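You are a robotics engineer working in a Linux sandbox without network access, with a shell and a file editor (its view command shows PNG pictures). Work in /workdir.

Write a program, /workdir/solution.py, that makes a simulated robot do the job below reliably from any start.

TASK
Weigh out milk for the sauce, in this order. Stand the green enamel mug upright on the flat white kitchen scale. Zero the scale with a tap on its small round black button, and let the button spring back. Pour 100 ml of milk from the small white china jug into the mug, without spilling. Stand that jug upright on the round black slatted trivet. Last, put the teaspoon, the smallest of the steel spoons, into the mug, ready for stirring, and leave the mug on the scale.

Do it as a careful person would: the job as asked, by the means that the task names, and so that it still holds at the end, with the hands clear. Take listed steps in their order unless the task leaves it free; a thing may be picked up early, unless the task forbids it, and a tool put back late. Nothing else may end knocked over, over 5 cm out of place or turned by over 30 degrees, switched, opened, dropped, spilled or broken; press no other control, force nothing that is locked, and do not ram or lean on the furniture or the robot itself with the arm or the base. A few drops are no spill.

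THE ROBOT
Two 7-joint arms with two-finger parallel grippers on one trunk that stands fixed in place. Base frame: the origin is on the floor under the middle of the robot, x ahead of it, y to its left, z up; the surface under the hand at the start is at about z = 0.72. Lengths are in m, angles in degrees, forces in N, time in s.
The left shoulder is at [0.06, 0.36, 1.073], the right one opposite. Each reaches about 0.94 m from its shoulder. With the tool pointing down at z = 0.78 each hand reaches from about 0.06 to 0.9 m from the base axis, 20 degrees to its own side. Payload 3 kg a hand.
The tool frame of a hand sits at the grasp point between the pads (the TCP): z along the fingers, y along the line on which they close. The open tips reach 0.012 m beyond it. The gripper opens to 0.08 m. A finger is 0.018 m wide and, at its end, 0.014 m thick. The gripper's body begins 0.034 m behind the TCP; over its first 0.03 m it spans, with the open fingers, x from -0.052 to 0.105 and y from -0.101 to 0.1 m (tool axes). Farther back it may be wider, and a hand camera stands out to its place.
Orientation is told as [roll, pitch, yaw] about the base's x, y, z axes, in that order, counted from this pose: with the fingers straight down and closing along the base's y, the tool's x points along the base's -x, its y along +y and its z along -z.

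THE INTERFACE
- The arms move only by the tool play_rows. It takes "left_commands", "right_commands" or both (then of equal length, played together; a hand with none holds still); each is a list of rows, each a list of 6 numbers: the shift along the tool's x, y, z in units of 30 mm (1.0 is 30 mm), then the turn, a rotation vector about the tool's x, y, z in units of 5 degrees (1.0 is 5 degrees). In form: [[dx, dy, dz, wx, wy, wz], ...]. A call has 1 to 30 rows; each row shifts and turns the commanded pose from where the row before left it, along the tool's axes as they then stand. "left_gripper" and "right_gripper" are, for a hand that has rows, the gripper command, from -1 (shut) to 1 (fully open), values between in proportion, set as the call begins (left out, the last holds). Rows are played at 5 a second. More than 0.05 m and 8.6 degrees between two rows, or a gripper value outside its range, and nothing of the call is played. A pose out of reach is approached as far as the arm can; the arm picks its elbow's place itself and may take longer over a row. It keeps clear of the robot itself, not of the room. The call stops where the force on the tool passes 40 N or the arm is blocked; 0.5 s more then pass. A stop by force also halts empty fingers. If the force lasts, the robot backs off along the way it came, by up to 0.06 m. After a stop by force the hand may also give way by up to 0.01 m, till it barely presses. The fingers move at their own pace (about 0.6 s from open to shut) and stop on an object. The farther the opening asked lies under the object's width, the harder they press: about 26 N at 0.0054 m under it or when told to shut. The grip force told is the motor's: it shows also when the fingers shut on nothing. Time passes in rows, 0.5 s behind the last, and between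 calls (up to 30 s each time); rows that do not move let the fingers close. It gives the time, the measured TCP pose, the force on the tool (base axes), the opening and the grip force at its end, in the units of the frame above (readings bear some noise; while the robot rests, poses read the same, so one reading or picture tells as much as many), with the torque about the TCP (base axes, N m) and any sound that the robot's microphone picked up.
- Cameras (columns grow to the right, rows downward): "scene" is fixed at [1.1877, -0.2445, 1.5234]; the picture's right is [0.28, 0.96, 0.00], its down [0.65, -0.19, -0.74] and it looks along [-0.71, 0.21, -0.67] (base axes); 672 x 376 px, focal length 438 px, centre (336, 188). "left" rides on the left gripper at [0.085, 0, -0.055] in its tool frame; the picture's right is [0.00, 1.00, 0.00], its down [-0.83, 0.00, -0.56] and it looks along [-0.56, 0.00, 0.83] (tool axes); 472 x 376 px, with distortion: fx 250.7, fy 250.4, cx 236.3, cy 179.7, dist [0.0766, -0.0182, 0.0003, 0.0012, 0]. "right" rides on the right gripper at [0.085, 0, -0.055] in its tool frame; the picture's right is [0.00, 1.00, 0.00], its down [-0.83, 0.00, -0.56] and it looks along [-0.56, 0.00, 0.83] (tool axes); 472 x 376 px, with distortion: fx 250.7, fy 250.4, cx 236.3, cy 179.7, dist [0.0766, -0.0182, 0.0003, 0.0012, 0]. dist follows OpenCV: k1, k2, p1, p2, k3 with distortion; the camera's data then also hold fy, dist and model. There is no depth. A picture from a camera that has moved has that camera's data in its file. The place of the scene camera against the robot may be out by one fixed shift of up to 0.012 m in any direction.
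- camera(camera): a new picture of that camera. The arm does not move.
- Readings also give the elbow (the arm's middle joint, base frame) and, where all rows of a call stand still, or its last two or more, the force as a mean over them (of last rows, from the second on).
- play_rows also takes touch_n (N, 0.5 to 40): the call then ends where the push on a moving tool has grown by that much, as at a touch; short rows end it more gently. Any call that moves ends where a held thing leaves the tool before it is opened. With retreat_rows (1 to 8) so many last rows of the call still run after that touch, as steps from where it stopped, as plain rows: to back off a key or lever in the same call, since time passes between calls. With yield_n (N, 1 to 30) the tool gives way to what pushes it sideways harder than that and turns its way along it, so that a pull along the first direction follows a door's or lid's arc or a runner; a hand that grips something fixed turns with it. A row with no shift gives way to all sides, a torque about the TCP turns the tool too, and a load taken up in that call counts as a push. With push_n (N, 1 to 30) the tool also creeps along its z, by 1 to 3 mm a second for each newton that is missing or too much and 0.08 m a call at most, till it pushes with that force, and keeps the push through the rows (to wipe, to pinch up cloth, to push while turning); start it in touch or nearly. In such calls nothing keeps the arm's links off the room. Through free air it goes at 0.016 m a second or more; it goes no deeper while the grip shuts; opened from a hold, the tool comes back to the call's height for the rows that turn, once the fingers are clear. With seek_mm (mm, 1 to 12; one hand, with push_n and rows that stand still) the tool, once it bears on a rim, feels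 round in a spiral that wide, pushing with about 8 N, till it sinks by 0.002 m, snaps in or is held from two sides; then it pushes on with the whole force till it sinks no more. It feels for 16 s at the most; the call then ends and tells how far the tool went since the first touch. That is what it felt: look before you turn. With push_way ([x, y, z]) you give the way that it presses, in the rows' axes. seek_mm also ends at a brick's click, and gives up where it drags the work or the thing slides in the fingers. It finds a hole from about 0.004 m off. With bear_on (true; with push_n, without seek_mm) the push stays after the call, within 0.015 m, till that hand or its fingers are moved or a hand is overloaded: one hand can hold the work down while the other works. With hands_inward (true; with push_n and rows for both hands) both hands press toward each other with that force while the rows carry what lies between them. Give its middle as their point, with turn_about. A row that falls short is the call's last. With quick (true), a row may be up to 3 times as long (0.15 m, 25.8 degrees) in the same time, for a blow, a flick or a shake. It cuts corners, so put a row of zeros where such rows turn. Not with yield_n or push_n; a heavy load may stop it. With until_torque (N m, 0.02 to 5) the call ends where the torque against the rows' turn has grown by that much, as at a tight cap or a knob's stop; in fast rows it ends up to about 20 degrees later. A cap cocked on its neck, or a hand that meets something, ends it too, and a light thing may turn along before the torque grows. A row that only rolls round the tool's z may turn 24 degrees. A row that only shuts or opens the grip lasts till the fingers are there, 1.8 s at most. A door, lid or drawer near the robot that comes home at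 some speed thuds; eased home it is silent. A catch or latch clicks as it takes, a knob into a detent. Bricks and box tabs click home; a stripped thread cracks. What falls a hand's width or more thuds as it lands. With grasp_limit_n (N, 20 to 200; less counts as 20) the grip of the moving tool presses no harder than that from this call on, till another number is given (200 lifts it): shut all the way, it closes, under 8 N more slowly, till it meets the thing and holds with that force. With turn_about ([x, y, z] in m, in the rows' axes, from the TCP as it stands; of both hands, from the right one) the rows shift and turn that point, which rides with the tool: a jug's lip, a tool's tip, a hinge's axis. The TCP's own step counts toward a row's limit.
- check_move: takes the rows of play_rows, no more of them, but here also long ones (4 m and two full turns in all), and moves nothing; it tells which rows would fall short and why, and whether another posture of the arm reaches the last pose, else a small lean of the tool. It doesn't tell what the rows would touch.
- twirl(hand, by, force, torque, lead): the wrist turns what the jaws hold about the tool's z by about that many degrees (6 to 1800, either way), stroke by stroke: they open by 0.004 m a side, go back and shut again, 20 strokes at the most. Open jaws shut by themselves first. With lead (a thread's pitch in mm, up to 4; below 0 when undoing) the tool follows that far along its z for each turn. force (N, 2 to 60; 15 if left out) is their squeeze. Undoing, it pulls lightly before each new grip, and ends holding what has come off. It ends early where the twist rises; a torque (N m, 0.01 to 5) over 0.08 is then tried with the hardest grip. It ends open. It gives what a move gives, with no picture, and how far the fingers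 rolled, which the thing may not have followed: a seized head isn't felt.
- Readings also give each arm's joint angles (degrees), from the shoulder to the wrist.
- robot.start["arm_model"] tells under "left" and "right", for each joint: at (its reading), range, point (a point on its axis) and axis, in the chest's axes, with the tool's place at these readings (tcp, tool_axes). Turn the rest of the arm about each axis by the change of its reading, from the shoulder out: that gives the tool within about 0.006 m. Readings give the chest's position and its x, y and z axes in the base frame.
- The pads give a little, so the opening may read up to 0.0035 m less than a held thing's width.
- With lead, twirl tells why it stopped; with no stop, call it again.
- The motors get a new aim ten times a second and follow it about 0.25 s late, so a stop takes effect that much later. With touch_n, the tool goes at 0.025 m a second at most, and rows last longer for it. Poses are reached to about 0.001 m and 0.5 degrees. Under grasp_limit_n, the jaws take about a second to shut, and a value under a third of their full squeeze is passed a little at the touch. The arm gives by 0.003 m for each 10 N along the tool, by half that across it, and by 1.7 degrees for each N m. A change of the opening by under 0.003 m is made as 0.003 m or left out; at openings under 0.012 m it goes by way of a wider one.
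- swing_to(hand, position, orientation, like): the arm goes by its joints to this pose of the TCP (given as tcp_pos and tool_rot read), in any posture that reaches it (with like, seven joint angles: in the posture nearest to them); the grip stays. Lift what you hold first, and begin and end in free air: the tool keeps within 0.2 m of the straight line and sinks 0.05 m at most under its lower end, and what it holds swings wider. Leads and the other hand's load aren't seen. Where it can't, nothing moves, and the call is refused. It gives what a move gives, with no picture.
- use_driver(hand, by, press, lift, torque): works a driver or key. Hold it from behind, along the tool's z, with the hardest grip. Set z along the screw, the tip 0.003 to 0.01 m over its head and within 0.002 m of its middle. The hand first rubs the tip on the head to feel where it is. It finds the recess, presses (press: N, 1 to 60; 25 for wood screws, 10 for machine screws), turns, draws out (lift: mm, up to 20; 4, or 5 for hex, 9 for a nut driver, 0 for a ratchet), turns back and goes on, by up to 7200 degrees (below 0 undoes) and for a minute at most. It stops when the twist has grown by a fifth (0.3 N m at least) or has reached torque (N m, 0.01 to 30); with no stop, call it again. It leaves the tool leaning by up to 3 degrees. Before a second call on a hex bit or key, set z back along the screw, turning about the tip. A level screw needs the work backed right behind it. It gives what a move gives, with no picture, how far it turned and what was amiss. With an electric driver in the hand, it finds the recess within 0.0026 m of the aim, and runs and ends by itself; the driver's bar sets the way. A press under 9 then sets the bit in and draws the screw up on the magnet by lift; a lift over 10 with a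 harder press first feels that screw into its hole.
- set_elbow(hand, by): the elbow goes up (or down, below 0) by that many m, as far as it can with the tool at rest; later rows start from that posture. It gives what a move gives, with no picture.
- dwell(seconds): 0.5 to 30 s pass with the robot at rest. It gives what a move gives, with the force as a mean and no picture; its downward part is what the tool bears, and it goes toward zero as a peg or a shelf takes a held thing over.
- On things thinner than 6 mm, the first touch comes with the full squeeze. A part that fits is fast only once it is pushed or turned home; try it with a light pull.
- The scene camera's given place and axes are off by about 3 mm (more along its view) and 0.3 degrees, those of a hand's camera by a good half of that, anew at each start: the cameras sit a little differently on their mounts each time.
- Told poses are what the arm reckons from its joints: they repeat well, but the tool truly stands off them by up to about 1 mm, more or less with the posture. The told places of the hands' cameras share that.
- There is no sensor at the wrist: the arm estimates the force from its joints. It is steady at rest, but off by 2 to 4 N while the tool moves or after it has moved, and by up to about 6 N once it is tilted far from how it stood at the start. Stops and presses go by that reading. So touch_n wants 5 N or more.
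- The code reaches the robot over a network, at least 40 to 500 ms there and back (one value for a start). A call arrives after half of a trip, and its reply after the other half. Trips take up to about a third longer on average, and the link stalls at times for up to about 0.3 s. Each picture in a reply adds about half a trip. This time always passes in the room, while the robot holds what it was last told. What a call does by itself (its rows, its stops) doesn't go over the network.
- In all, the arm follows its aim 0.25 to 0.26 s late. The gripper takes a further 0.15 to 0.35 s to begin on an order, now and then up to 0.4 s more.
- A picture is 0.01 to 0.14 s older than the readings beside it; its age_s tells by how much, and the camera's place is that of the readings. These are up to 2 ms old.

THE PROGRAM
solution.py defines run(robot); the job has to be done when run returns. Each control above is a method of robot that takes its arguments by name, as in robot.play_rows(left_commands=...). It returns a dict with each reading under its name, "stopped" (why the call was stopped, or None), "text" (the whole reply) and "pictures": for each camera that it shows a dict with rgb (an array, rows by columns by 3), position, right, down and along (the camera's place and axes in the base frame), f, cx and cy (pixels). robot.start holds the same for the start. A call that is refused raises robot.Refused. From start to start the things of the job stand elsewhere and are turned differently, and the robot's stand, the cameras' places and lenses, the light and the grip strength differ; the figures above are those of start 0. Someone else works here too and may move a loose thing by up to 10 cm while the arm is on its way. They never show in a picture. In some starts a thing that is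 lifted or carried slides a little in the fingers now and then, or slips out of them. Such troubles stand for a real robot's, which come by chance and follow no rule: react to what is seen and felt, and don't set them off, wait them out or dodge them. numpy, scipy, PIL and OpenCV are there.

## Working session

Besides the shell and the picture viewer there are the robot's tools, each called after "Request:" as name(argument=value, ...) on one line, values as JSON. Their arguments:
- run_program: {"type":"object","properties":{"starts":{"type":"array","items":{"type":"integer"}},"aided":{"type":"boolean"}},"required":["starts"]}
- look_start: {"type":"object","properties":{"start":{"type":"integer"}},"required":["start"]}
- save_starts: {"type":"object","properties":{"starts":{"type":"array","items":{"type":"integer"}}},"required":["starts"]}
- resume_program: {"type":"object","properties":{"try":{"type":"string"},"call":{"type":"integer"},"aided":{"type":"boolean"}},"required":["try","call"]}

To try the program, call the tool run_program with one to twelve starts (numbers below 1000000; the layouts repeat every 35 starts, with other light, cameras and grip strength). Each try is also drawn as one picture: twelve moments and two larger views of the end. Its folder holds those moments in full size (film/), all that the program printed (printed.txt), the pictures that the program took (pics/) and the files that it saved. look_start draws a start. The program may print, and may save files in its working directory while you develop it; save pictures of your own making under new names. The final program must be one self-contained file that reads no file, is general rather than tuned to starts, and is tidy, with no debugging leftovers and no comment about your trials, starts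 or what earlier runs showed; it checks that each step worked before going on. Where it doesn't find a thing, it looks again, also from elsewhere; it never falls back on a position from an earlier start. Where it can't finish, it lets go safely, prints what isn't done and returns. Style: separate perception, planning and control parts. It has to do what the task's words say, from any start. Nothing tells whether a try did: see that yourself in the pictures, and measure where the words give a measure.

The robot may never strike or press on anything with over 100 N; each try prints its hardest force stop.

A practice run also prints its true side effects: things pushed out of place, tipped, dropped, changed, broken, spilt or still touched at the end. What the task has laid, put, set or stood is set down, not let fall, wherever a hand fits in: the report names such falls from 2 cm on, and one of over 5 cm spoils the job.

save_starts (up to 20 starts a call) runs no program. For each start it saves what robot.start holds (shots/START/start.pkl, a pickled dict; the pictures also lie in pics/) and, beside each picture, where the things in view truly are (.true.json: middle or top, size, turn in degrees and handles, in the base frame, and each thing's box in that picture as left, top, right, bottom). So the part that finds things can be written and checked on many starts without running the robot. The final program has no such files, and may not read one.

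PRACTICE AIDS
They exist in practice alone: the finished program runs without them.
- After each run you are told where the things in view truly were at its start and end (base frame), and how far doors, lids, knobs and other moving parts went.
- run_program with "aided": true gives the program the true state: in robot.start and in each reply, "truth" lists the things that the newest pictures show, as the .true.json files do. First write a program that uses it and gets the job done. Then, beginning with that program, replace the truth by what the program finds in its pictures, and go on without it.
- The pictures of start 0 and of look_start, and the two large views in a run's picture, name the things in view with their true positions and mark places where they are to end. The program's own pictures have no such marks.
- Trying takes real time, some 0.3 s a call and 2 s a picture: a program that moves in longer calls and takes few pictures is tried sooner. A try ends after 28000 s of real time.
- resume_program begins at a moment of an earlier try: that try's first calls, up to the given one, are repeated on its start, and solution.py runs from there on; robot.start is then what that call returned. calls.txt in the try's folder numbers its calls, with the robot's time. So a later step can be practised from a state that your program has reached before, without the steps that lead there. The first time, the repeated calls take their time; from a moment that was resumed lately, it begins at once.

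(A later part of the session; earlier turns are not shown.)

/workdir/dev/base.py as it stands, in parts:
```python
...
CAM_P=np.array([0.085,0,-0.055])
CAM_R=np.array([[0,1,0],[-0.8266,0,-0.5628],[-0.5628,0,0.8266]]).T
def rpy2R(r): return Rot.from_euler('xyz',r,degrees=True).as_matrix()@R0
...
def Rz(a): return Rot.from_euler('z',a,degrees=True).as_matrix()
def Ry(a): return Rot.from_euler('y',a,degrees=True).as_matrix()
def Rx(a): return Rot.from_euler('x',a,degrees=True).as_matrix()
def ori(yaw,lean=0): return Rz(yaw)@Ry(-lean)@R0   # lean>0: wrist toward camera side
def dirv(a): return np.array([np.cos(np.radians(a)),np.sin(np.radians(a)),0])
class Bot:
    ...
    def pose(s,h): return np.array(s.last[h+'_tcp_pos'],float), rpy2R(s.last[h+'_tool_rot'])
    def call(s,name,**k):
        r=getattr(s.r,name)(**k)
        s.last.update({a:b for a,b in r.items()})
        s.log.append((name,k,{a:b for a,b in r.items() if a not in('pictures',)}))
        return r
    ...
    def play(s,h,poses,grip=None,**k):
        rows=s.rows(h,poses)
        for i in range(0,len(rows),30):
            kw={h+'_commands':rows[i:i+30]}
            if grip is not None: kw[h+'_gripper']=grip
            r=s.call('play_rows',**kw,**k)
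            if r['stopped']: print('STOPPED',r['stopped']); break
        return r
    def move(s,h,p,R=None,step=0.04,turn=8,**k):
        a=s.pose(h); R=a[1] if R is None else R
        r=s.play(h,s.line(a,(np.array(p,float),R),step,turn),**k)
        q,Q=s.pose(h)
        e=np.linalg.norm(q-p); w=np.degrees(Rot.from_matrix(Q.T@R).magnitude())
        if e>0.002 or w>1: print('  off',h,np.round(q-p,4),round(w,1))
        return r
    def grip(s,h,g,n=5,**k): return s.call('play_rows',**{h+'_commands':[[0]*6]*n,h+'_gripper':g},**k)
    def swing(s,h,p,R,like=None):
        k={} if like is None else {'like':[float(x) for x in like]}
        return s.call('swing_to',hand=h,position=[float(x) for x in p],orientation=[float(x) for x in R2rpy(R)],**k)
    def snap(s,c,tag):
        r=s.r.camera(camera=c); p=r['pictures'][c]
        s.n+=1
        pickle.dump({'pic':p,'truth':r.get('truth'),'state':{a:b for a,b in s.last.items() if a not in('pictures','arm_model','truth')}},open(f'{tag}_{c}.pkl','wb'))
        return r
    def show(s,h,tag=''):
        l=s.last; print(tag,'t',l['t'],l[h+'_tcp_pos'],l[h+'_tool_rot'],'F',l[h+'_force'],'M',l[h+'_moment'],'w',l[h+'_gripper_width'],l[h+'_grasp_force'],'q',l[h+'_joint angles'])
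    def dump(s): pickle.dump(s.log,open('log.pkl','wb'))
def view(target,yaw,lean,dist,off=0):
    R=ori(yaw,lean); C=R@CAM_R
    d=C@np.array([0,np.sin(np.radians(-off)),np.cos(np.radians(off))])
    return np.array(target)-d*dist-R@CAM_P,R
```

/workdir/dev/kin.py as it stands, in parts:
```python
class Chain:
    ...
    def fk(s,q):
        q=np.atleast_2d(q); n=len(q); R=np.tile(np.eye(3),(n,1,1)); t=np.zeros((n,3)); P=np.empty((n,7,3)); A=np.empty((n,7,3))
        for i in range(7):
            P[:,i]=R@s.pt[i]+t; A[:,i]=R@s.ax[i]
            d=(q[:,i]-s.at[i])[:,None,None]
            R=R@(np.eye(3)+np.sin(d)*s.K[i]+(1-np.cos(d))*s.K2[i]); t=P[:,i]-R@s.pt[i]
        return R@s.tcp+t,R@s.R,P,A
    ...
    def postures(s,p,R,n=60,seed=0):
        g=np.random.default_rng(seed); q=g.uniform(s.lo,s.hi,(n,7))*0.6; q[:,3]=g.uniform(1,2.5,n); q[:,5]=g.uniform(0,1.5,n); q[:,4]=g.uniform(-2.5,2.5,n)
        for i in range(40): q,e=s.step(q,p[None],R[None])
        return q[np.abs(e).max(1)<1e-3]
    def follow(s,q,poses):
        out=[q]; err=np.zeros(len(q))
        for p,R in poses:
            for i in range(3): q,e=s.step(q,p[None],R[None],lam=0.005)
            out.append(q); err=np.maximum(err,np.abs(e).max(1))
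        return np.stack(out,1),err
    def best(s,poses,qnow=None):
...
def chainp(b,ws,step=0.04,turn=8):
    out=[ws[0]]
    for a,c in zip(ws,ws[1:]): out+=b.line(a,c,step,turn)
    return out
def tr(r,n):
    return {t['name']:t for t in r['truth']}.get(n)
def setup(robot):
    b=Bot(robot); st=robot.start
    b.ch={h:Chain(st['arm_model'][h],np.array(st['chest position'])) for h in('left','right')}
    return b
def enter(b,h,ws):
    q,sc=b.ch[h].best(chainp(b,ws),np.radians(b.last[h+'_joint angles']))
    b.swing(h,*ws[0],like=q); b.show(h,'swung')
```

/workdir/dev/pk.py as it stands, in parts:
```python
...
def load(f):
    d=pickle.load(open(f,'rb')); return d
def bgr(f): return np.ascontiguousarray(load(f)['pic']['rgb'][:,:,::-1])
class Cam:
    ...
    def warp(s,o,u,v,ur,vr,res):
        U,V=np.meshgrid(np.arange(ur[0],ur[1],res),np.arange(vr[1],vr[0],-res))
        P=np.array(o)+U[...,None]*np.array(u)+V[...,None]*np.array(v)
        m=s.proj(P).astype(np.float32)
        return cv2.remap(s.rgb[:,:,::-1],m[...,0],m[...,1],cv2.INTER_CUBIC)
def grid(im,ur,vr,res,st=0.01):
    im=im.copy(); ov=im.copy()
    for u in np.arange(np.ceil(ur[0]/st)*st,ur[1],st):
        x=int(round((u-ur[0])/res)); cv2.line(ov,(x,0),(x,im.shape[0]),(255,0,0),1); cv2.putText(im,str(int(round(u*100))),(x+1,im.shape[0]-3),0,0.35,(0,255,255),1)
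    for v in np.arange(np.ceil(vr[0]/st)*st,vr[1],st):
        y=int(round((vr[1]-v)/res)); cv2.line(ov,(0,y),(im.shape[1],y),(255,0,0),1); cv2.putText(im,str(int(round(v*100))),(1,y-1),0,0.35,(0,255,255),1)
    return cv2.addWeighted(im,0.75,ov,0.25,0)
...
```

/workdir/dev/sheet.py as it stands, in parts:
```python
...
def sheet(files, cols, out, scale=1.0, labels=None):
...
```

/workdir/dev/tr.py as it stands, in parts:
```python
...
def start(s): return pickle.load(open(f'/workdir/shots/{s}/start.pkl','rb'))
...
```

View /workdir/view/a.png

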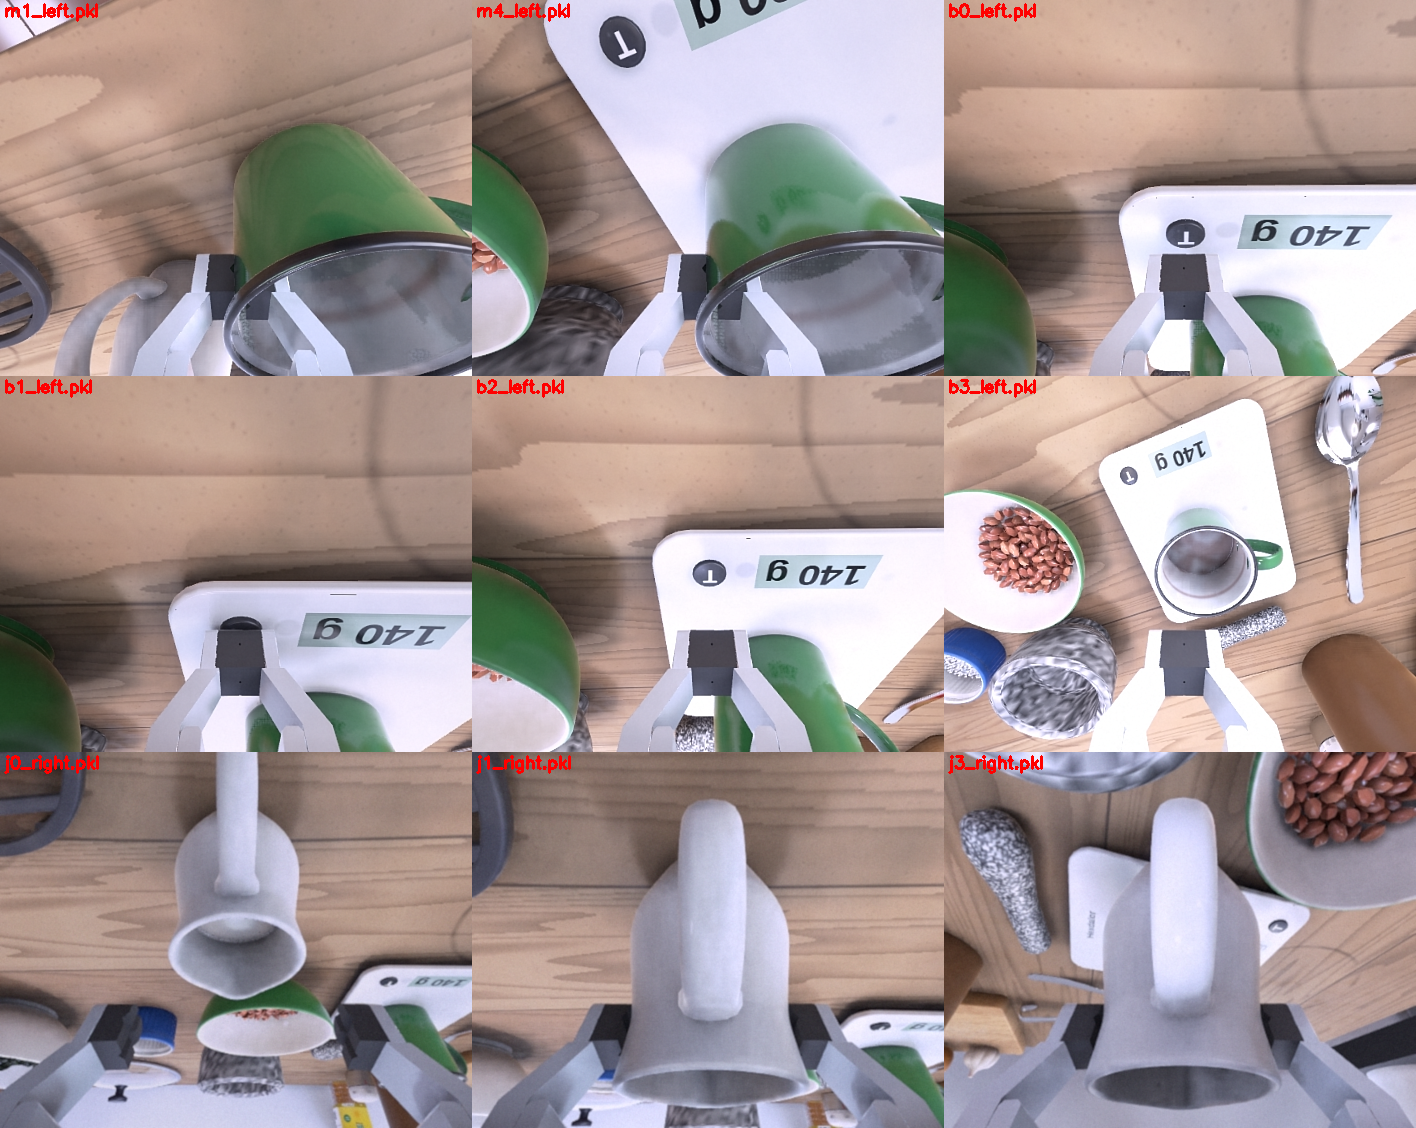

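```bash
cd /workdir; python3 - <<'E' > dev/am.py
import sys; sys.path.insert(0,'dev'); from tr import start
print('AM=',start(9)['arm_model'])
E
cat > dev/e3.py <<'E'
def jugpose(spout,az,tilt,lean,gz):
    J=Rz(az)@Ry(tilt); o=spout-J@np.array([0.04,0,0.1])
    return o+J@np.array([0,0,gz]), J@ori(0,lean)
mug=np.array([0.7325,0.0325,0.738]); L=15; gz=0.085; disp=np.array([0.639,0.045,0.738])
def pp(t,paz):
    lip=mug+Z*(0.08+np.interp(t,[0,25,40,50,75],[0.09,0.05,0.028,0.022,0.014]))-dirv(paz)*np.interp(t,[0,25,40,75],[0.06,0.035,0.02,0.016])
    return jugpose(lip,paz,t,L,gz)
def run(robot):
    b=Bot(robot); print([k for k in robot.start])
    b.last.update(robot.dwell(seconds=0.5))
    b.ch={h:Chain(AM[h],np.array([0,0,1.073])) for h in('left','right')}
    enter(b,'left',[view(disp,-190,-50,0.26,15)]*2); b.snap('left','w')
    paz=150
    mid=(pp(30,paz)[0]-0.12*dirv(30)+Z*0.02,ori(paz,L))
    mid2=(mid[0],pp(30,paz)[1])
    b.move('right',*mid,step=0.015,turn=5); b.show('right','mid')
    b.move('right',*mid2,step=0.015,turn=2); b.show('right','mid2');  r=b.snap('right','j3'); print(tr(r,'milk jug'))
    b.move('right',*pp(30,paz),step=0.01); b.show('right','pp0'); r=b.snap('right','j4'); print(tr(r,'milk jug'))
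    t0=30
    for t in [35,40,44,48,52,56,60,63,66,69,72,75,78]:
        b.play('right',[pp(x,paz) for x in np.arange(t0+1,t+0.1,1)]); t0=t
        r=b.snap('left',f'p{t}a');b.call('dwell',seconds=1.0)
        r=b.snap('left',f'p{t}b');b.call('dwell',seconds=2.0)
        r=b.snap('left',f'p{t}c'); m=tr(r,'milk jug'); print(t,b.last['t'],m and (m['tilt'],m['centre']),b.last['right_tool_rot'],b.last['right_gripper_width'],b.last['right_force'],b.last['right_moment'])
        if t in(44,60,72): b.snap('right',f'p{t}'); b.snap('scene',f'p{t}')
    b.play('right',[pp(x,paz) for x in np.arange(t0-4,29,-4)]); b.snap('left','q0'); r=b.snap('right','q0'); print(tr(r,'milk jug'))
    b.dump()
E
cat dev/base.py dev/kin.py dev/am.py dev/e3.py > solution.py; python3 - <<'E'
exec(open('solution.py').read())
b=Bot(type('r',(),{'start':{}})); c=Chain(AM['right'],np.array([0,0,1.073]))
q=np.radians([[16.4, -1.1, 5.3, 153.6, -21.6, 14.6, 42.1]])
for paz in range(120,220,15):
    mid=(pp(30,paz)[0]-0.12*dirv(30)+Z*0.02,ori(paz,L)); mid2=(mid[0],pp(30,paz)[1])
    ps=chainp(b,[(np.array([0.48,-0.18,0.905]),ori(0,15)),(np.array([0.55,-0.1,0.905]),ori(paz/2,15)),mid,mid2,pp(30,paz),pp(55,paz),pp(78,paz)])
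    Q,err=c.follow(q,ps); Q=np.degrees(Q[0]); print(paz,err.round(4),Q.min(0).round(),Q.max(0).round(),c.fk(np.radians(Q[-1]))[2][0,4].round(3))
Chain(AM['left'],np.array([0,0,1.073])).best([view(disp,-190,-50,0.26,15)]*2); print(view(disp,-190,-50,0.26,15)[0])
E
```

```text
120 [0.0001] [  -1.   -1.  -13.   39.  -49.   13. -100.] [ 45.  75.  25. 154.  12.  85.  42.] [0.598 0.104 0.994]
135 [0.0002] [   1.   -1.  -16.   55.  -57.   13. -112.] [ 48.  63.  24. 154.  15.  64.  42.] [0.587 0.067 0.998]
150 [0.0002] [   3.   -1.  -21.   52.  -65.   13. -124.] [ 50.  63.  24. 154.  17.  66.  42.] [0.584 0.029 0.999]
165 [0.0003] [   4.   -1.  -31.   48.  -73.   12. -136.] [ 54.  66.  23. 154.  18.  73.  42.] [ 0.593 -0.008  1.003]
180 [0.0008] [   6.   -1.  -51.   45.  -77.    3. -148.] [ 63.  68.  23. 154.  20.  79.  42.] [ 0.614 -0.033  1.015]
195 [0.0043] [   7.   -1.  -68.   43.  -49.  -25. -161.] [ 69.  81.  23. 154.  21.  83.  42.] [ 0.621 -0.087  0.975]
210 [0.0009] [   7.   -1.  -33.   42.  -37.  -32. -173.] [ 49.  71.  24. 154.  22.  85.  42.] [ 0.613 -0.108  0.906]
posture [  26.   15.    9.  138. -134.   29.  -27.] margin 30.0 score 21.0 err 0.0
[0.49576595 0.07025603 0.86097854]
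```

```bash
cd /workdir; cat >> dev/kin.py <<'E'
HAND=np.array([[0,y,-0.068,0.037] for y in(-0.07,-0.025,0.025,0.07)]+[[-0.03,0,-0.06,0.027],[0.085,0,-0.058,0.027],[0.05,0,-0.08,0.015],[0,0,-0.135,0.055],[0,0,-0.215,0.055],[0,0.04,-0.008,0.022],[0,-0.04,-0.008,0.022]])
def spheres(ch,q):
    x,R,P,A=ch.fk(q)
    C=[x[:,None]+HAND[:,:3]@R.transpose(0,2,1)]
    el,wr=P[:,3],P[:,4]
    C.append(np.stack([wr,wr+0.07*A[:,5],wr-0.07*A[:,5],wr*0.75+el*0.25,(wr+el)/2,wr*0.25+el*0.75,el,(el+P[:,1])/2],1))
    return np.concatenate(C,1),np.r_[HAND[:,3],0.06,0.055,0.055,0.08,0.065,0.065,0.08,0.07]
def observer(ch,disp,C,r):
    best=[]
    for az in range(0,360,15):
      for el in (30,40,50,60,70):
        for d in (0.2,0.25,0.3):
          u=dirv(az)*np.cos(np.radians(el))+Z*np.sin(np.radians(el)); cam=disp+u*d
          ok=True
          for e in([0.01,0.033,0],[-0.01,0.033,0],[0.01,-0.033,0],[-0.01,-0.033,0]):
              a=disp+e; v=cam-a; t=np.clip((C-a)@v/(v@v),0,1)
              if (np.linalg.norm(a+t[:,None]*v-C,axis=1)-r).min()<0.003: ok=False;break
          if not ok: continue
          for roll in range(0,360,45):
            for off in(0,20):
              z=-u; x=np.cross(z,Z); x/=np.linalg.norm(x); K=np.array([x,np.cross(z,x),z]).T@Rz(roll)@Rx(-off)
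              R=K@CAM_R.T; p=cam-R@CAM_P; H=p+HAND[:,:3]@R.T
              cl=(np.linalg.norm(H[:,None]-C,axis=2)-r-HAND[:,3:]).min(); fl=(H[:,2]-HAND[:,3]).min()-0.82
              if cl>0.03 and fl>0: best.append((np.sin(np.radians(el))/d+min(cl,0.06)*10,az,el,d,roll,off,p,R))
    best.sort(key=lambda a:-a[0]); print(len(best))
    for c in best[:200]:
        q=ch.postures(c[-2],c[-1],40)
        if not len(q): continue
        S,rs=spheres(ch,q); cl=(np.linalg.norm(S[:,:,None]-C,axis=3)-r-rs[:,None]).min((1,2)); fl=(S[:,:,2]-rs).min(1)
        m=np.degrees(np.minimum(q-ch.lo,ch.hi-q).min(1)); ok=(cl>0.03)&(fl>0.82)&(m>10)&(q[:,3]>0.6)
        if ok.any():
            i=np.argmax(np.where(ok,cl+m*0.001,-1)); print(c[:7],cl[i],np.degrees(q[i]).round()); return c[-2],c[-1],np.degrees(q[i])
E
python3 - <<'E'
s=open('dev/e3.py').read()
s=s.replace("    enter(b,'left',[view(disp,-190,-50,0.26,15)]*2); b.snap('left','w')\n    paz=150\n","    paz=135\n    b.move('left',[0.5,0.3,1.0]); b.swing('left',*obs(b,b.ch,paz)); b.snap('left','w')\n")
s+='''
def obs(b,ch,paz):
    q=np.radians([[16.4, -1.1, 5.3, 153.6, -21.6, 14.6, 42.1]])
    mid=(pp(30,paz)[0]-0.12*dirv(30)+Z*0.02,ori(paz,L)); mid2=(mid[0],pp(30,paz)[1])
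    ps=chainp(b,[(np.array([0.48,-0.18,0.905]),ori(0,15)),(np.array([0.55,-0.1,0.905]),ori(paz/2,15)),mid,mid2,pp(30,paz),pp(55,paz),pp(78,paz)])
    Q,err=ch['right'].follow(q,ps); C,r=spheres(ch['right'],Q[0,-9::2]); r=np.tile(r,len(C)); C=C.reshape(-1,3)
    C=np.r_[C,[mug+Z*0.025,mug+Z*0.055]]; r=np.r_[r,0.05,0.05]
    return observer(ch['left'],disp,C,r)
'''
open('dev/e3.py','w').write(s)
E
cat dev/base.py dev/kin.py dev/am.py dev/e3.py > solution.py; python3 - <<'E'
exec(open('solution.py').read())
b=Bot(type('r',(),{'start':{}})); ch={h:Chain(AM[h],np.array([0,0,1.073])) for h in('left','right')}
for paz in(120,135,165,210): obs(b,ch,paz)
E
```

```text
9
16
(np.float64(3.0498832914281344), 60, 50, 0.3, 0, 20, array([0.73793098, 0.21635348, 0.86669529])) 0.049640136912096226 [-3. 60.  4. 61. 42. 92. 49.]
120
(np.float64(3.8312084418297294), 75, 60, 0.25, 315, 20, array([0.62563452, 0.18321372, 0.86587967])) 0.036710550624207305 [ 54.  38. -51. 117.  83.  69.  77.]
273
(np.float64(4.071590546090497), 105, 70, 0.25, 315, 0, array([0.59152177, 0.11480245, 0.8757427 ])) 0.031282097030317924 [ 82.  34. -57. 131. 133.  39.  73.]
```

```bash
cd /workdir; sed -i 's/paz=135/paz=165/' dev/e3.py; cat dev/base.py dev/kin.py dev/am.py dev/e3.py > solution.py
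```

```text
(no output)
```

Request:
resume_program(try="004_start9", call=41, aided=true)

```text
start 9: the program ran to its end; ended at 208 s after 97 calls; force stops 0; side effects: milk jug is still touched; picture: runs/005_start9/film.png
truly, at the start (base frame, m): enamel mug middle [0.426, -0.059, 0.76], turned 77.0 degrees; kitchen scale pan top [0.743, 0.045, 0.738], turned -90.0 degrees; kitchen scale tare button middle [0.639, -0.01, 0.739], slid to -0.0 (shut 0.0, open 0.002); milk jug middle [0.462, -0.18, 0.77], turned 180.0 degrees; trivet top [0.391, -0.339, 0.738], turned -84.0 degrees; teaspoon middle [0.38, 0.344, 0.727], turned 127.0 degrees; ladle middle [0.76, 0.3, 0.764], turned 180.0 degrees; serving spoon middle [0.76, 0.2, 0.731], turned 180.0 degrees; kitchen scale middle [0.725, 0.045, 0.729], turned -90.0 degrees; groundnut bowl middle [0.675, -0.15, 0.754], turned 180.0 degrees; salt dish middle [0.785, -0.32, 0.743], turned 180.0 degrees
truly, at the end (base frame, m): enamel mug middle [0.737, 0.066, 0.778], turned 89.0 degrees; kitchen scale tare button middle [0.639, -0.01, 0.739], slid to -0.0 (shut 0.0, open 0.002); milk jug middle [0.83, 0.006, 0.838], turned -15.0 degrees; trivet top [0.391, -0.339, 0.738], turned -84.0 degrees; pestle middle [0.875, 0.03, 0.739], turned -85.0 degrees; kitchen scale middle [0.725, 0.045, 0.729], turned -90.0 degrees; serving spoon middle [0.76, 0.2, 0.731], turned 180.0 degrees; ladle middle [0.76, 0.3, 0.764], turned 180.0 degrees; mortar middle [0.825, -0.175, 0.765], turned 180.0 degrees; groundnut bowl middle [0.675, -0.15, 0.754], turned 180.0 degrees; utensil crock middle [1.0, 0.17, 0.8], turned 180.0 degrees; salt dish middle [0.785, -0.32, 0.743], turned 180.0 degrees
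truly, parts that move: kitchen scale tare button slides from 0 (shut) to 2 (open) mm: -0 at the start, -0 to -0 on the way, -0 at the end; dial turns from 0 (shut) to 355 (open) degrees: 0 at the start, 0 to 0 on the way, 0 at the end
]
  off left [-0.001   0.0008 -0.0019] 0.2
120
(np.float64(3.8312084418297294), 75, 60, 0.25, 315, 20, array([0.62563452, 0.18321372, 0.86587967])) 0.036710550624207305 [ 54.  38. -51. 117.  83.  69.  77.]
mid t 80.6 [0.6978, -0.0461, 0.8873] [-0.1, -15.1, 164.9] F [0.1, 2.3, -4.9] M [-0.24, 0.2, 0.18] w 0.061 21.0 q [4.9, 52.0, 28.6, 70.9, -12.8, 73.1, -134.1]
mid2 t 84.8 [0.698, -0.0465, 0.8881] [-0.1, 14.9, 165.2] F [0.4, 0.0, -3.9] M [0.15, -0.21, 0.05] w 0.0608 20.4 q [11.2, 37.7, 18.7, 96.7, -33.2, 40.1, -115.7]
{'name': 'milk jug', 'centre': [0.728, -0.054, 0.861], 'size': [0.115, 0.075, 0.1], 'yaw': -15.0, 'tilt': 19, 'foot_top_z': [0.795, 0.927], 'handles': [[0.772, -0.066, 0.891]]}
pp0 t 88.9 [0.8014, 0.0145, 0.8672] [0.3, 15.3, 165.3] F [0.8, -0.2, -2.8] M [-0.13, 0.21, 0.26] w 0.0609 20.0 q [20.4, 66.1, 17.3, 48.5, -30.9, 58.2, -124.5]
{'name': 'milk jug', 'centre': [0.831, 0.006, 0.841], 'size': [0.115, 0.075, 0.1], 'yaw': -15.0, 'tilt': 19, 'foot_top_z': [0.775, 0.907], 'handles': [[0.876, -0.006, 0.871]]}
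35 97.6 (22, [0.828, 0.007, 0.84]) [-0.1, 20.0, 164.7] 0.0608 [2.8, -0.5, -3.8] [0.02, 0.41, 0.17]
40 106.4 (26, [0.824, 0.007, 0.838]) [0.1, 24.8, 165.2] 0.0608 [1.3, -0.2, -3.7] [0.11, 0.18, 0.38]
44 115.0 (30, [0.823, 0.008, 0.841]) [-0.2, 28.8, 165.0] 0.0608 [3.5, -1.0, -2.3] [0.16, 0.26, 0.2]
48 124.7 (33, [0.824, 0.008, 0.844]) [0.2, 33.4, 165.1] 0.0608 [1.2, -1.6, -4.0] [0.3, 0.1, 0.32]
52 133.2 (36, [0.823, 0.008, 0.845]) [0.0, 36.9, 165.0] 0.0608 [1.5, -1.9, -3.6] [0.1, 0.19, 0.6]
56 141.8 (40, [0.822, 0.008, 0.849]) [0.0, 41.1, 165.0] 0.0608 [4.1, -3.0, -2.4] [0.23, 0.28, 0.52]
60 150.2 (44, [0.82, 0.009, 0.854]) [0.1, 45.0, 165.1] 0.0608 [4.2, -2.1, -4.1] [0.32, 0.21, 0.48]
63 159.8 (46, [0.819, 0.008, 0.856]) [-0.2, 47.9, 164.9] 0.0608 [4.3, -3.1, -2.8] [0.25, 0.25, 0.45]
66 168.0 (49, [0.818, 0.01, 0.859]) [0.2, 51.0, 165.1] 0.0608 [3.3, -1.8, -1.7] [0.4, 0.57, 0.25]
69 176.2 (52, [0.816, 0.01, 0.861]) [-0.2, 53.9, 164.8] 0.0608 [4.3, -2.7, -2.6] [0.29, 0.12, 0.37]
72 184.5 (55, [0.814, 0.011, 0.864]) [0.3, 57.1, 165.1] 0.0608 [5.0, -2.4, -2.7] [0.28, 0.18, 0.37]
75 194.2 (58, [0.812, 0.01, 0.867]) [-0.4, 60.1, 164.6] 0.0608 [5.1, -2.6, -2.1] [0.29, 0.24, 0.49]
78 202.7 (61, [0.81, 0.011, 0.87]) [-0.3, 62.9, 164.8] 0.0608 [4.2, -2.2, -2.4] [0.3, 0.08, 0.55]
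{'name': 'milk jug', 'centre': [0.83, 0.006, 0.838], 'size': [0.115, 0.075, 0.1], 'yaw': -15.0, 'tilt': 13, 'foot_top_z': [0.777, 0.9], 'handles': [[0.877, -0.007, 0.864]]}
```

```bash
cd /workdir; python3 - <<'E'
import sys; sys.path.insert(0,'dev')
from pk import *; from sheet import sheet; import glob,os
d='runs/005_start9/'
disp=np.array([0.639,0.045,0.738])
ims=[];lab=[]
for t in [35,40,44,48,52,56,60,63,66,69,72,75,78]:
    col=[]
    for k in 'abc':
        col.append(Cam(load(d+f'p{t}{k}_left.pkl')['pic']).warp(disp,[0,-1,0],[1,0,0],(-0.04,0.04),(-0.018,0.018),0.0007))
    ims.append(np.vstack(col)); lab.append(t)
sheet(ims,13,'view/b.png',labels=lab)
fs=[d+n+'.pkl' for n in 'p44c_left p78c_left q0_left p44_right p72_right'.split()]
sheet([bgr(f) for f in fs]+[bgr(d+'p72_scene.pkl')[:,100:572]],3,'view/a.png')
a=cv2.imread('view/a.png'); b=cv2.imread('view/b.png'); b=cv2.resize(b,(a.shape[1],int(b.shape[0]*a.shape[1]/b.shape[1]))); cv2.imwrite('view/a.png',np.vstack([a,b]))
E
```

```text
(no output)
```

View /workdir/view/a.png

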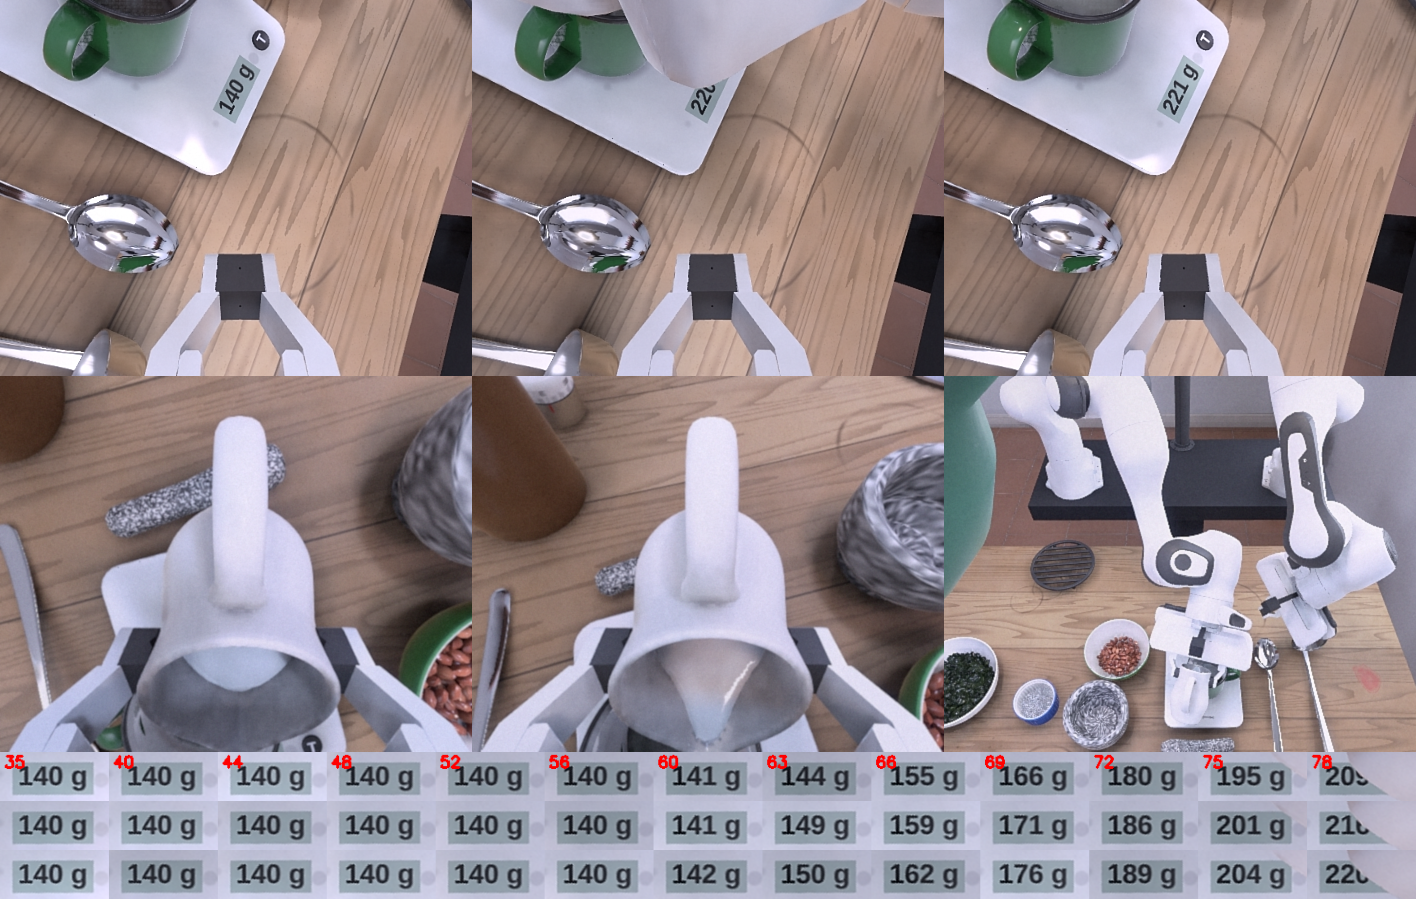

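```bash
cd /workdir; python3 - <<'E'
import sys; sys.path.insert(0,'dev')
from pk import *
d='runs/005_start9/'
for n in 'w_left j3_right j4_right p35a_left p35c_left p40a_left p40c_left p44c_left p48c_left p60c_left q0_left'.split():
    T={t['name']:t for t in load(d+n+'.pkl')['truth']}
    print(n,[(T[k]['centre'],T[k]['yaw'],T[k]['tilt']) for k in('enamel mug','milk jug') if k in T])
E
ls runs/005_start9/film; fc-list | head; python3 -c "import PIL; print(PIL.__version__); from PIL import ImageFont, features; print(features.check('freetype2'))"; find / -name "*.ttf" -o -name "*.otf" 2>/dev/null | head
```

```text
w_left [([0.736, 0.048, 0.778], 77.0, 0), ([0.463, -0.18, 0.87], 180.0, 0)]
j3_right [([0.736, 0.048, 0.778], 77.0, 0), ([0.728, -0.054, 0.861], -15.0, 19)]
j4_right [([0.737, 0.066, 0.778], 89.0, 0), ([0.831, 0.006, 0.841], -15.0, 19)]
p35a_left [([0.737, 0.066, 0.778], 89.0, 0), ([0.828, 0.007, 0.84], -16.0, 22)]
p35c_left [([0.737, 0.066, 0.778], 89.0, 0), ([0.828, 0.007, 0.84], -16.0, 22)]
p40a_left [([0.737, 0.066, 0.778], 89.0, 0), ([0.824, 0.007, 0.838], -15.0, 27)]
p40c_left [([0.737, 0.066, 0.778], 89.0, 0), ([0.824, 0.007, 0.838], -15.0, 26)]
p44c_left [([0.737, 0.066, 0.778], 89.0, 0), ([0.823, 0.008, 0.841], -15.0, 30)]
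p48c_left [([0.737, 0.066, 0.778], 89.0, 0), ([0.824, 0.008, 0.844], -15.0, 33)]
p60c_left [([0.737, 0.066, 0.778], 89.0, 0), ([0.82, 0.009, 0.854], -15.0, 44)]
q0_left [([0.737, 0.066, 0.778], 89.0, 0), ([0.83, 0.006, 0.839], -15.0, 13)]
00_0s.png
01_23s.png
02_40s.png
03_52s.png
04_71s.png
05_91s.png
06_109s.png
07_125s.png
08_150s.png
09_160s.png
10_186s.png
11_208s.png
12.3.0
True
```

```bash
cd /workdir; cat > dev/e4.py <<'E'
def jugframe(m):
    c=np.array(m['centre']); h=np.array(m['handles'][0])-c; az=m['yaw']+180
    hx=h@dirv(az); t=np.degrees(np.arctan2(h[2],-hx)-np.arctan2(0.014,0.053))
    t=m['tilt']*(1 if t>0 else -1)
    J=Rz(az)@Ry(t); return c-J@np.array([-0.0175,0,0.05]),J,az,t
def run(robot):
    b=setup(robot); h='right'
    b.move('left',[0.45,0.3,1.05])
    def look(tag):
        r=b.snap(h,tag); o,J,az,t=jugframe(tr(r,'milk jug')); p,R=b.pose(h); G=R.T@J
        z=J.T@R[:,2]
        print('   ',tag,'tilt',t,'tcp in jug',(J.T@(p-o)*1000).round(1),'lean',np.degrees(np.arctan2(z[0],-z[2])).round(1),'w',b.last[h+'_gripper_width'])
        return o,J,az,t
    o,J,az,t=jugframe(tr(robot.start,'milk jug'))
    enter(b,h,[(o+Z*0.2,ori(az,0)),(o+Z*0.085,ori(az,20)),(o+Z*0.12,ori(az,-40))])
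    for i,(L,gx,gz) in enumerate([(0,0,0.085),(0,0,0.080),(0,0,0.090),(0,0,0.075),(-10,0,0.083),(25,0,0.083),(10,-0.062,0.078)]):
        print('trial',L,gx,gz)
        g=lambda z:(o+Rz(az)@np.array([gx,0,gz+z]),ori(az,L))
        b.move(h,*g(0.05),grip=1.0); o,J,az,t=look(f't{i}pre'); b.move(h,*g(0.05))
        b.move(h,*g(0),step=0.015); b.grip(h,-1,6); 
        b.move(h,*g(0.012),step=0.006); _,_,_,t=look(f't{i}lift')
        if abs(t)<6:
            b.move(h,*g(0.03),step=0.01)
            for a in (15,32):
                b.move(h,g(0.03)[0],ori(az,L-a),turn=2); b.call('dwell',seconds=1); look(f't{i}_{a}')
            b.move(h,*g(0.03),turn=4)
        o2,J2,az2,t=look(f't{i}back'); p,R=b.pose(h); D=Rz(az2)@J2.T
        b.move(h,o+Z*0.006+D@(p-o2),D@R,step=0.01,turn=3)
        b.move(h,o-Z*0.002+D@(p-o2),D@R,step=0.002,touch_n=7); b.grip(h,1.0); b.move(h,b.pose(h)[0]+Z*0.05,step=0.02)
E
cat dev/base.py dev/kin.py dev/e4.py > solution.py
```

```text
(no output)
```

Request:
run_program(starts=[13], aided=true)

```text
start 13: the program ran to its end; ended at 199 s after 142 calls; force stops 0; side effects: none; picture: runs/006_start13/film.png
truly, at the start (base frame, m): enamel mug middle [0.424, 0.351, 0.76], turned -174.0 degrees; kitchen scale pan top [0.643, 0.145, 0.738], turned -90.0 degrees; kitchen scale tare button middle [0.539, 0.09, 0.739], slid to -0.0 (shut 0.0, open 0.002); milk jug middle [0.56, -0.231, 0.77], turned 179.0 degrees; trivet top [0.375, -0.261, 0.738], turned 168.0 degrees; teaspoon middle [0.396, 0.122, 0.727], turned 130.0 degrees; groundnut bowl middle [0.575, -0.05, 0.754], turned 180.0 degrees; mortar middle [0.725, -0.075, 0.765], turned 180.0 degrees; salt dish middle [0.685, -0.22, 0.743], turned 180.0 degrees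; trivet middle [0.375, -0.261, 0.729], turned 168.0 degrees; bowl of boiled managu middle [0.655, -0.4, 0.76], turned 180.0 degrees; ladle middle [0.66, 0.4, 0.764], turned 180.0 degrees; kitchen scale middle [0.625, 0.145, 0.729], turned -90.0 degrees; pestle middle [0.775, 0.13, 0.739], turned -85.0 degrees
truly, at the end (base frame, m): enamel mug middle [0.424, 0.351, 0.76], turned -174.0 degrees; kitchen scale pan top [0.643, 0.145, 0.738], turned -90.0 degrees; kitchen scale tare button middle [0.539, 0.09, 0.739], slid to -0.0 (shut 0.0, open 0.002); milk jug middle [0.557, -0.231, 0.77], turned 178.0 degrees; trivet top [0.375, -0.261, 0.738], turned 168.0 degrees; teaspoon middle [0.396, 0.122, 0.727], turned 130.0 degrees; trivet middle [0.375, -0.261, 0.729], turned 168.0 degrees; salt dish middle [0.685, -0.22, 0.743], turned 180.0 degrees; groundnut bowl middle [0.575, -0.05, 0.754], turned 180.0 degrees; bowl of boiled managu middle [0.655, -0.4, 0.76], turned 180.0 degrees; mortar middle [0.725, -0.075, 0.765], turned 180.0 degrees; ladle middle [0.66, 0.4, 0.764], turned 180.0 degrees; serving spoon middle [0.66, 0.3, 0.731], turned 180.0 degrees; kitchen scale middle [0.625, 0.145, 0.729], turned -90.0 degrees; lid middle [0.835, -0.465, 0.823], turned -100.0 degrees; groundnut paste jar middle [0.835, -0.465, 0.775], turned -100.0 degrees
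truly, parts that move: kitchen scale tare button slides from 0 (shut) to 2 (open) mm: -0 at the start, -0 to -0 on the way, -0 at the end
 32 tcp in jug [-0.5 -0.6 89.6] lean -0.3 w 0.0616
    t2back tilt 0 tcp in jug [-0.6  0.6 89.9] lean -0.1 w 0.0616
STOPPED stopped in row 4 (right hand): the force on the tool changed by as much as was asked; the commanded pose now lies on the row's line, as far along as the tool got
  off right [ 0.0002 -0.0003  0.0022] 0.2
trial 0 0 0.075
    t3pre tilt 0 tcp in jug [-3.000e-01 -1.000e-01  1.249e+02] lean -0.1 w 0.0795
    t3lift tilt 0 tcp in jug [ 0.4 -0.7 75. ] lean -0.1 w 0.0644
    t3_15 tilt 12 tcp in jug [ 0.8 -0.5 74.8] lean -2.4 w 0.0644
    t3_32 tilt 6 tcp in jug [ 6.5 -0.7 74.9] lean -26.3 w 0.0641
    t3back tilt -21 tcp in jug [ 5.2 -0.2 76.4] lean -21.0 w 0.0638
STOPPED stopped in row 5 (right hand): the force on the tool changed by as much as was asked; the commanded pose now lies on the row's line, as far along as the tool got
  off right [0.0001 0.0005 0.0022] 0.2
trial -10 0 0.083
    t4pre tilt 0 tcp in jug [  0.5   0.  132.4] lean -10.4 w 0.0795
    t4lift tilt 0 tcp in jug [ 0.6 -0.5 82.3] lean -10.1 w 0.0616
    t4_15 tilt 13 tcp in jug [ 0.6 -0.5 85.2] lean -11.5 w 0.0608
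    t4_32 tilt 30 tcp in jug [ 0.7 -0.5 85. ] lean -12.0 w 0.0608
    t4back tilt -2 tcp in jug [ 0.7 -0.2 84.7] lean -12.1 w 0.0608
STOPPED stopped in row 4 (right hand): the force on the tool changed by as much as was asked; the commanded pose now lies on the row's line, as far along as the tool got
  off right [-0.0001  0.      0.0027] 0.0
trial 25 0 0.083
    t5pre tilt 0 tcp in jug [  0.7  -1.2 133.6] lean 24.8 w 0.0798
    t5lift tilt 0 tcp in jug [ 0.1 -0.2 83. ] lean 24.8 w 0.0616
    t5_15 tilt 4 tcp in jug [ 2.3 -0.3 83.5] lean 14.2 w 0.0613
    t5_32 tilt 16 tcp in jug [ 3.3 -0.4 84.2] lean 9.0 w 0.0613
    t5back tilt -17 tcp in jug [ 3.  -0.4 84.6] lean 7.8 w 0.0608
STOPPED stopped in row 5 (right hand): the force on the tool changed by as much as was asked; the commanded pose now lies on the row's line, as far along as the tool got
  off right [-0.0005  0.0001  0.0038] 0.1
trial 10 -0.062 0.078
    t6pre tilt 0 tcp in jug [-61.1   0.9 127.4] lean 10.1 w 0.0798
    t6lift tilt 0 tcp in jug [-62.1  -0.4  78.3] lean 9.7 w 0.0126
    t6_15 tilt 15 tcp in jug [-61.9   0.2  77.4] lean 10.5 w 0.0126
  off right [ 0.0012 -0.0007  0.0035] 1.0
    t6_32 tilt 30 tcp in jug [-62.7  -1.   77.6] lean 9.0 w 0.0126
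  off right [-0.0011  0.0011 -0.0034] 1.1
    t6back tilt 0 tcp in jug [-62.1   0.1  77.6] lean 8.9 w 0.0126
  off right [ 0.0007  0.0001 -0.0023] 0.1
```

```bash
cd /workdir; grep -v -e STOPP -e "off right" -e "pre " runs/006*/printed.txt | cut -c1-200
```

```text
posture [ 26.  10. -12. 130.   3.  40.  13.] margin 28.0 score 17.0 err 0.0
swung t 2.7 [0.5778, -0.2317, 0.9203] [0.0, -0.1, -1.0] F [-0.8, 0.1, -1.3] M [0.19, -0.24, -0.02] w 0.0801 0.1 q [25.6, 10.3, -11.6, 130.2, 3.2, 39.7, 12.7]
trial 0 0 0.085
    t0lift tilt 0 tcp in jug [ 0.1 -0.9 85.7] lean -0.1 w 0.0608
    t0_15 tilt 15 tcp in jug [-0.1 -1.1 85.3] lean 0.3 w 0.0608
    t0_32 tilt 32 tcp in jug [ 0.6 -0.6 85.5] lean -0.1 w 0.0608
    t0back tilt 0 tcp in jug [ 0.2 -1.1 85. ] lean 0.0 w 0.0608
trial 0 0 0.08
    t1lift tilt -1 tcp in jug [ 0.2 -0.7 79.5] lean -1.0 w 0.0627
    t1_15 tilt 10 tcp in jug [ 1.2 -0.3 79.8] lean -4.6 w 0.0627
    t1_32 tilt -6 tcp in jug [11.1 -0.7 83.6] lean -38.1 w 0.0594
    t1back tilt -26 tcp in jug [11.7 -0.8 85.7] lean -26.2 w 0.0594
trial 0 0 0.09
    t2lift tilt 0 tcp in jug [-0.8 -0.1 90.4] lean 0.1 w 0.0616
    t2_15 tilt 15 tcp in jug [-1.3 -0.4 90.3] lean 0.1 w 0.0616
    t2_32 tilt 32 tcp in jug [-0.5 -0.6 89.6] lean -0.3 w 0.0616
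    t2back tilt 0 tcp in jug [-0.6  0.6 89.9] lean -0.1 w 0.0616
trial 0 0 0.075
    t3lift tilt 0 tcp in jug [ 0.4 -0.7 75. ] lean -0.1 w 0.0644
    t3_15 tilt 12 tcp in jug [ 0.8 -0.5 74.8] lean -2.4 w 0.0644
    t3_32 tilt 6 tcp in jug [ 6.5 -0.7 74.9] lean -26.3 w 0.0641
    t3back tilt -21 tcp in jug [ 5.2 -0.2 76.4] lean -21.0 w 0.0638
trial -10 0 0.083
    t4lift tilt 0 tcp in jug [ 0.6 -0.5 82.3] lean -10.1 w 0.0616
    t4_15 tilt 13 tcp in jug [ 0.6 -0.5 85.2] lean -11.5 w 0.0608
    t4_32 tilt 30 tcp in jug [ 0.7 -0.5 85. ] lean -12.0 w 0.0608
    t4back tilt -2 tcp in jug [ 0.7 -0.2 84.7] lean -12.1 w 0.0608
trial 25 0 0.083
    t5lift tilt 0 tcp in jug [ 0.1 -0.2 83. ] lean 24.8 w 0.0616
    t5_15 tilt 4 tcp in jug [ 2.3 -0.3 83.5] lean 14.2 w 0.0613
    t5_32 tilt 16 tcp in jug [ 3.3 -0.4 84.2] lean 9.0 w 0.0613
    t5back tilt -17 tcp in jug [ 3.  -0.4 84.6] lean 7.8 w 0.0608
trial 10 -0.062 0.078
    t6lift tilt 0 tcp in jug [-62.1  -0.4  78.3] lean 9.7 w 0.0126
    t6_15 tilt 15 tcp in jug [-61.9   0.2  77.4] lean 10.5 w 0.0126
    t6_32 tilt 30 tcp in jug [-62.7  -1.   77.6] lean 9.0 w 0.0126
    t6back tilt 0 tcp in jug [-62.1   0.1  77.6] lean 8.9 w 0.0126
```

```bash
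cd /workdir; python3 - <<'E'
exec(open('dev/base.py').read())
import sys; sys.path.insert(0,'dev')
from pk import *; from sheet import sheet; from tr import start
ims=[]
for n,plane in(('hand2_right','x'),('hand0_right','y')):
    d=load(f'runs/003_start0/{n}.pkl'); c=Cam(d['pic']); p=np.array(d['state']['left_tcp_pos']); R=rpy2R(d['state']['left_tool_rot'])
    ur,vr=(-0.14,0.14),(-0.03,0.3)
    if plane=='x': im=c.warp(p-R[:,0]*0.045,R[:,1],-R[:,2],ur,vr,0.0007)
    else: im=c.warp(p,R[:,0],-R[:,2],ur,vr,0.0007)
    ims.append(grid(im,ur,vr,0.0007,0.02))
for s in(3,6):
    c=Cam(start(s)['pictures']['left']); ur,vr=(-1.0,0.1),(0.05,1.3)
    ims.append(grid(c.warp([0,0,0.72],[0,-1,0],[1,0,0],ur,vr,0.00265),ur,vr,0.00265,0.1))
sheet(ims,4,'view/a.png')
c=Cam(load('runs/004_start9/b3_left.pkl')['pic']); ur,vr=(-0.1,0.1),(-0.12,0.12)
a=grid(c.warp([0.725,0.045,0.738],[0,-1,0],[1,0,0],ur,vr,0.0005),ur,vr,0.0005)
c=Cam(load('runs/003_start0/sc1_left.pkl')['pic'])
b=grid(c.warp([0.775,0.095,0.738],[0,-1,0],[1,0,0],ur,vr,0.0005),ur,vr,0.0005)
c=Cam(load('runs/003_start0/tri0_right.pkl')['pic']); ur=(-0.1,0.1)
d=grid(c.warp([0.566,-0.355,0.738],dirv(111),dirv(201),ur,vr,0.0005),ur,vr,0.0005)
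top=cv2.imread('view/a.png'); bot=np.hstack([a,b,d]); bot=np.pad(bot,((0,0),(0,top.shape[1]-bot.shape[1]),(0,0)))
cv2.imwrite('view/a.png',np.vstack([top,bot]))
E
```

```text
(no output)
```

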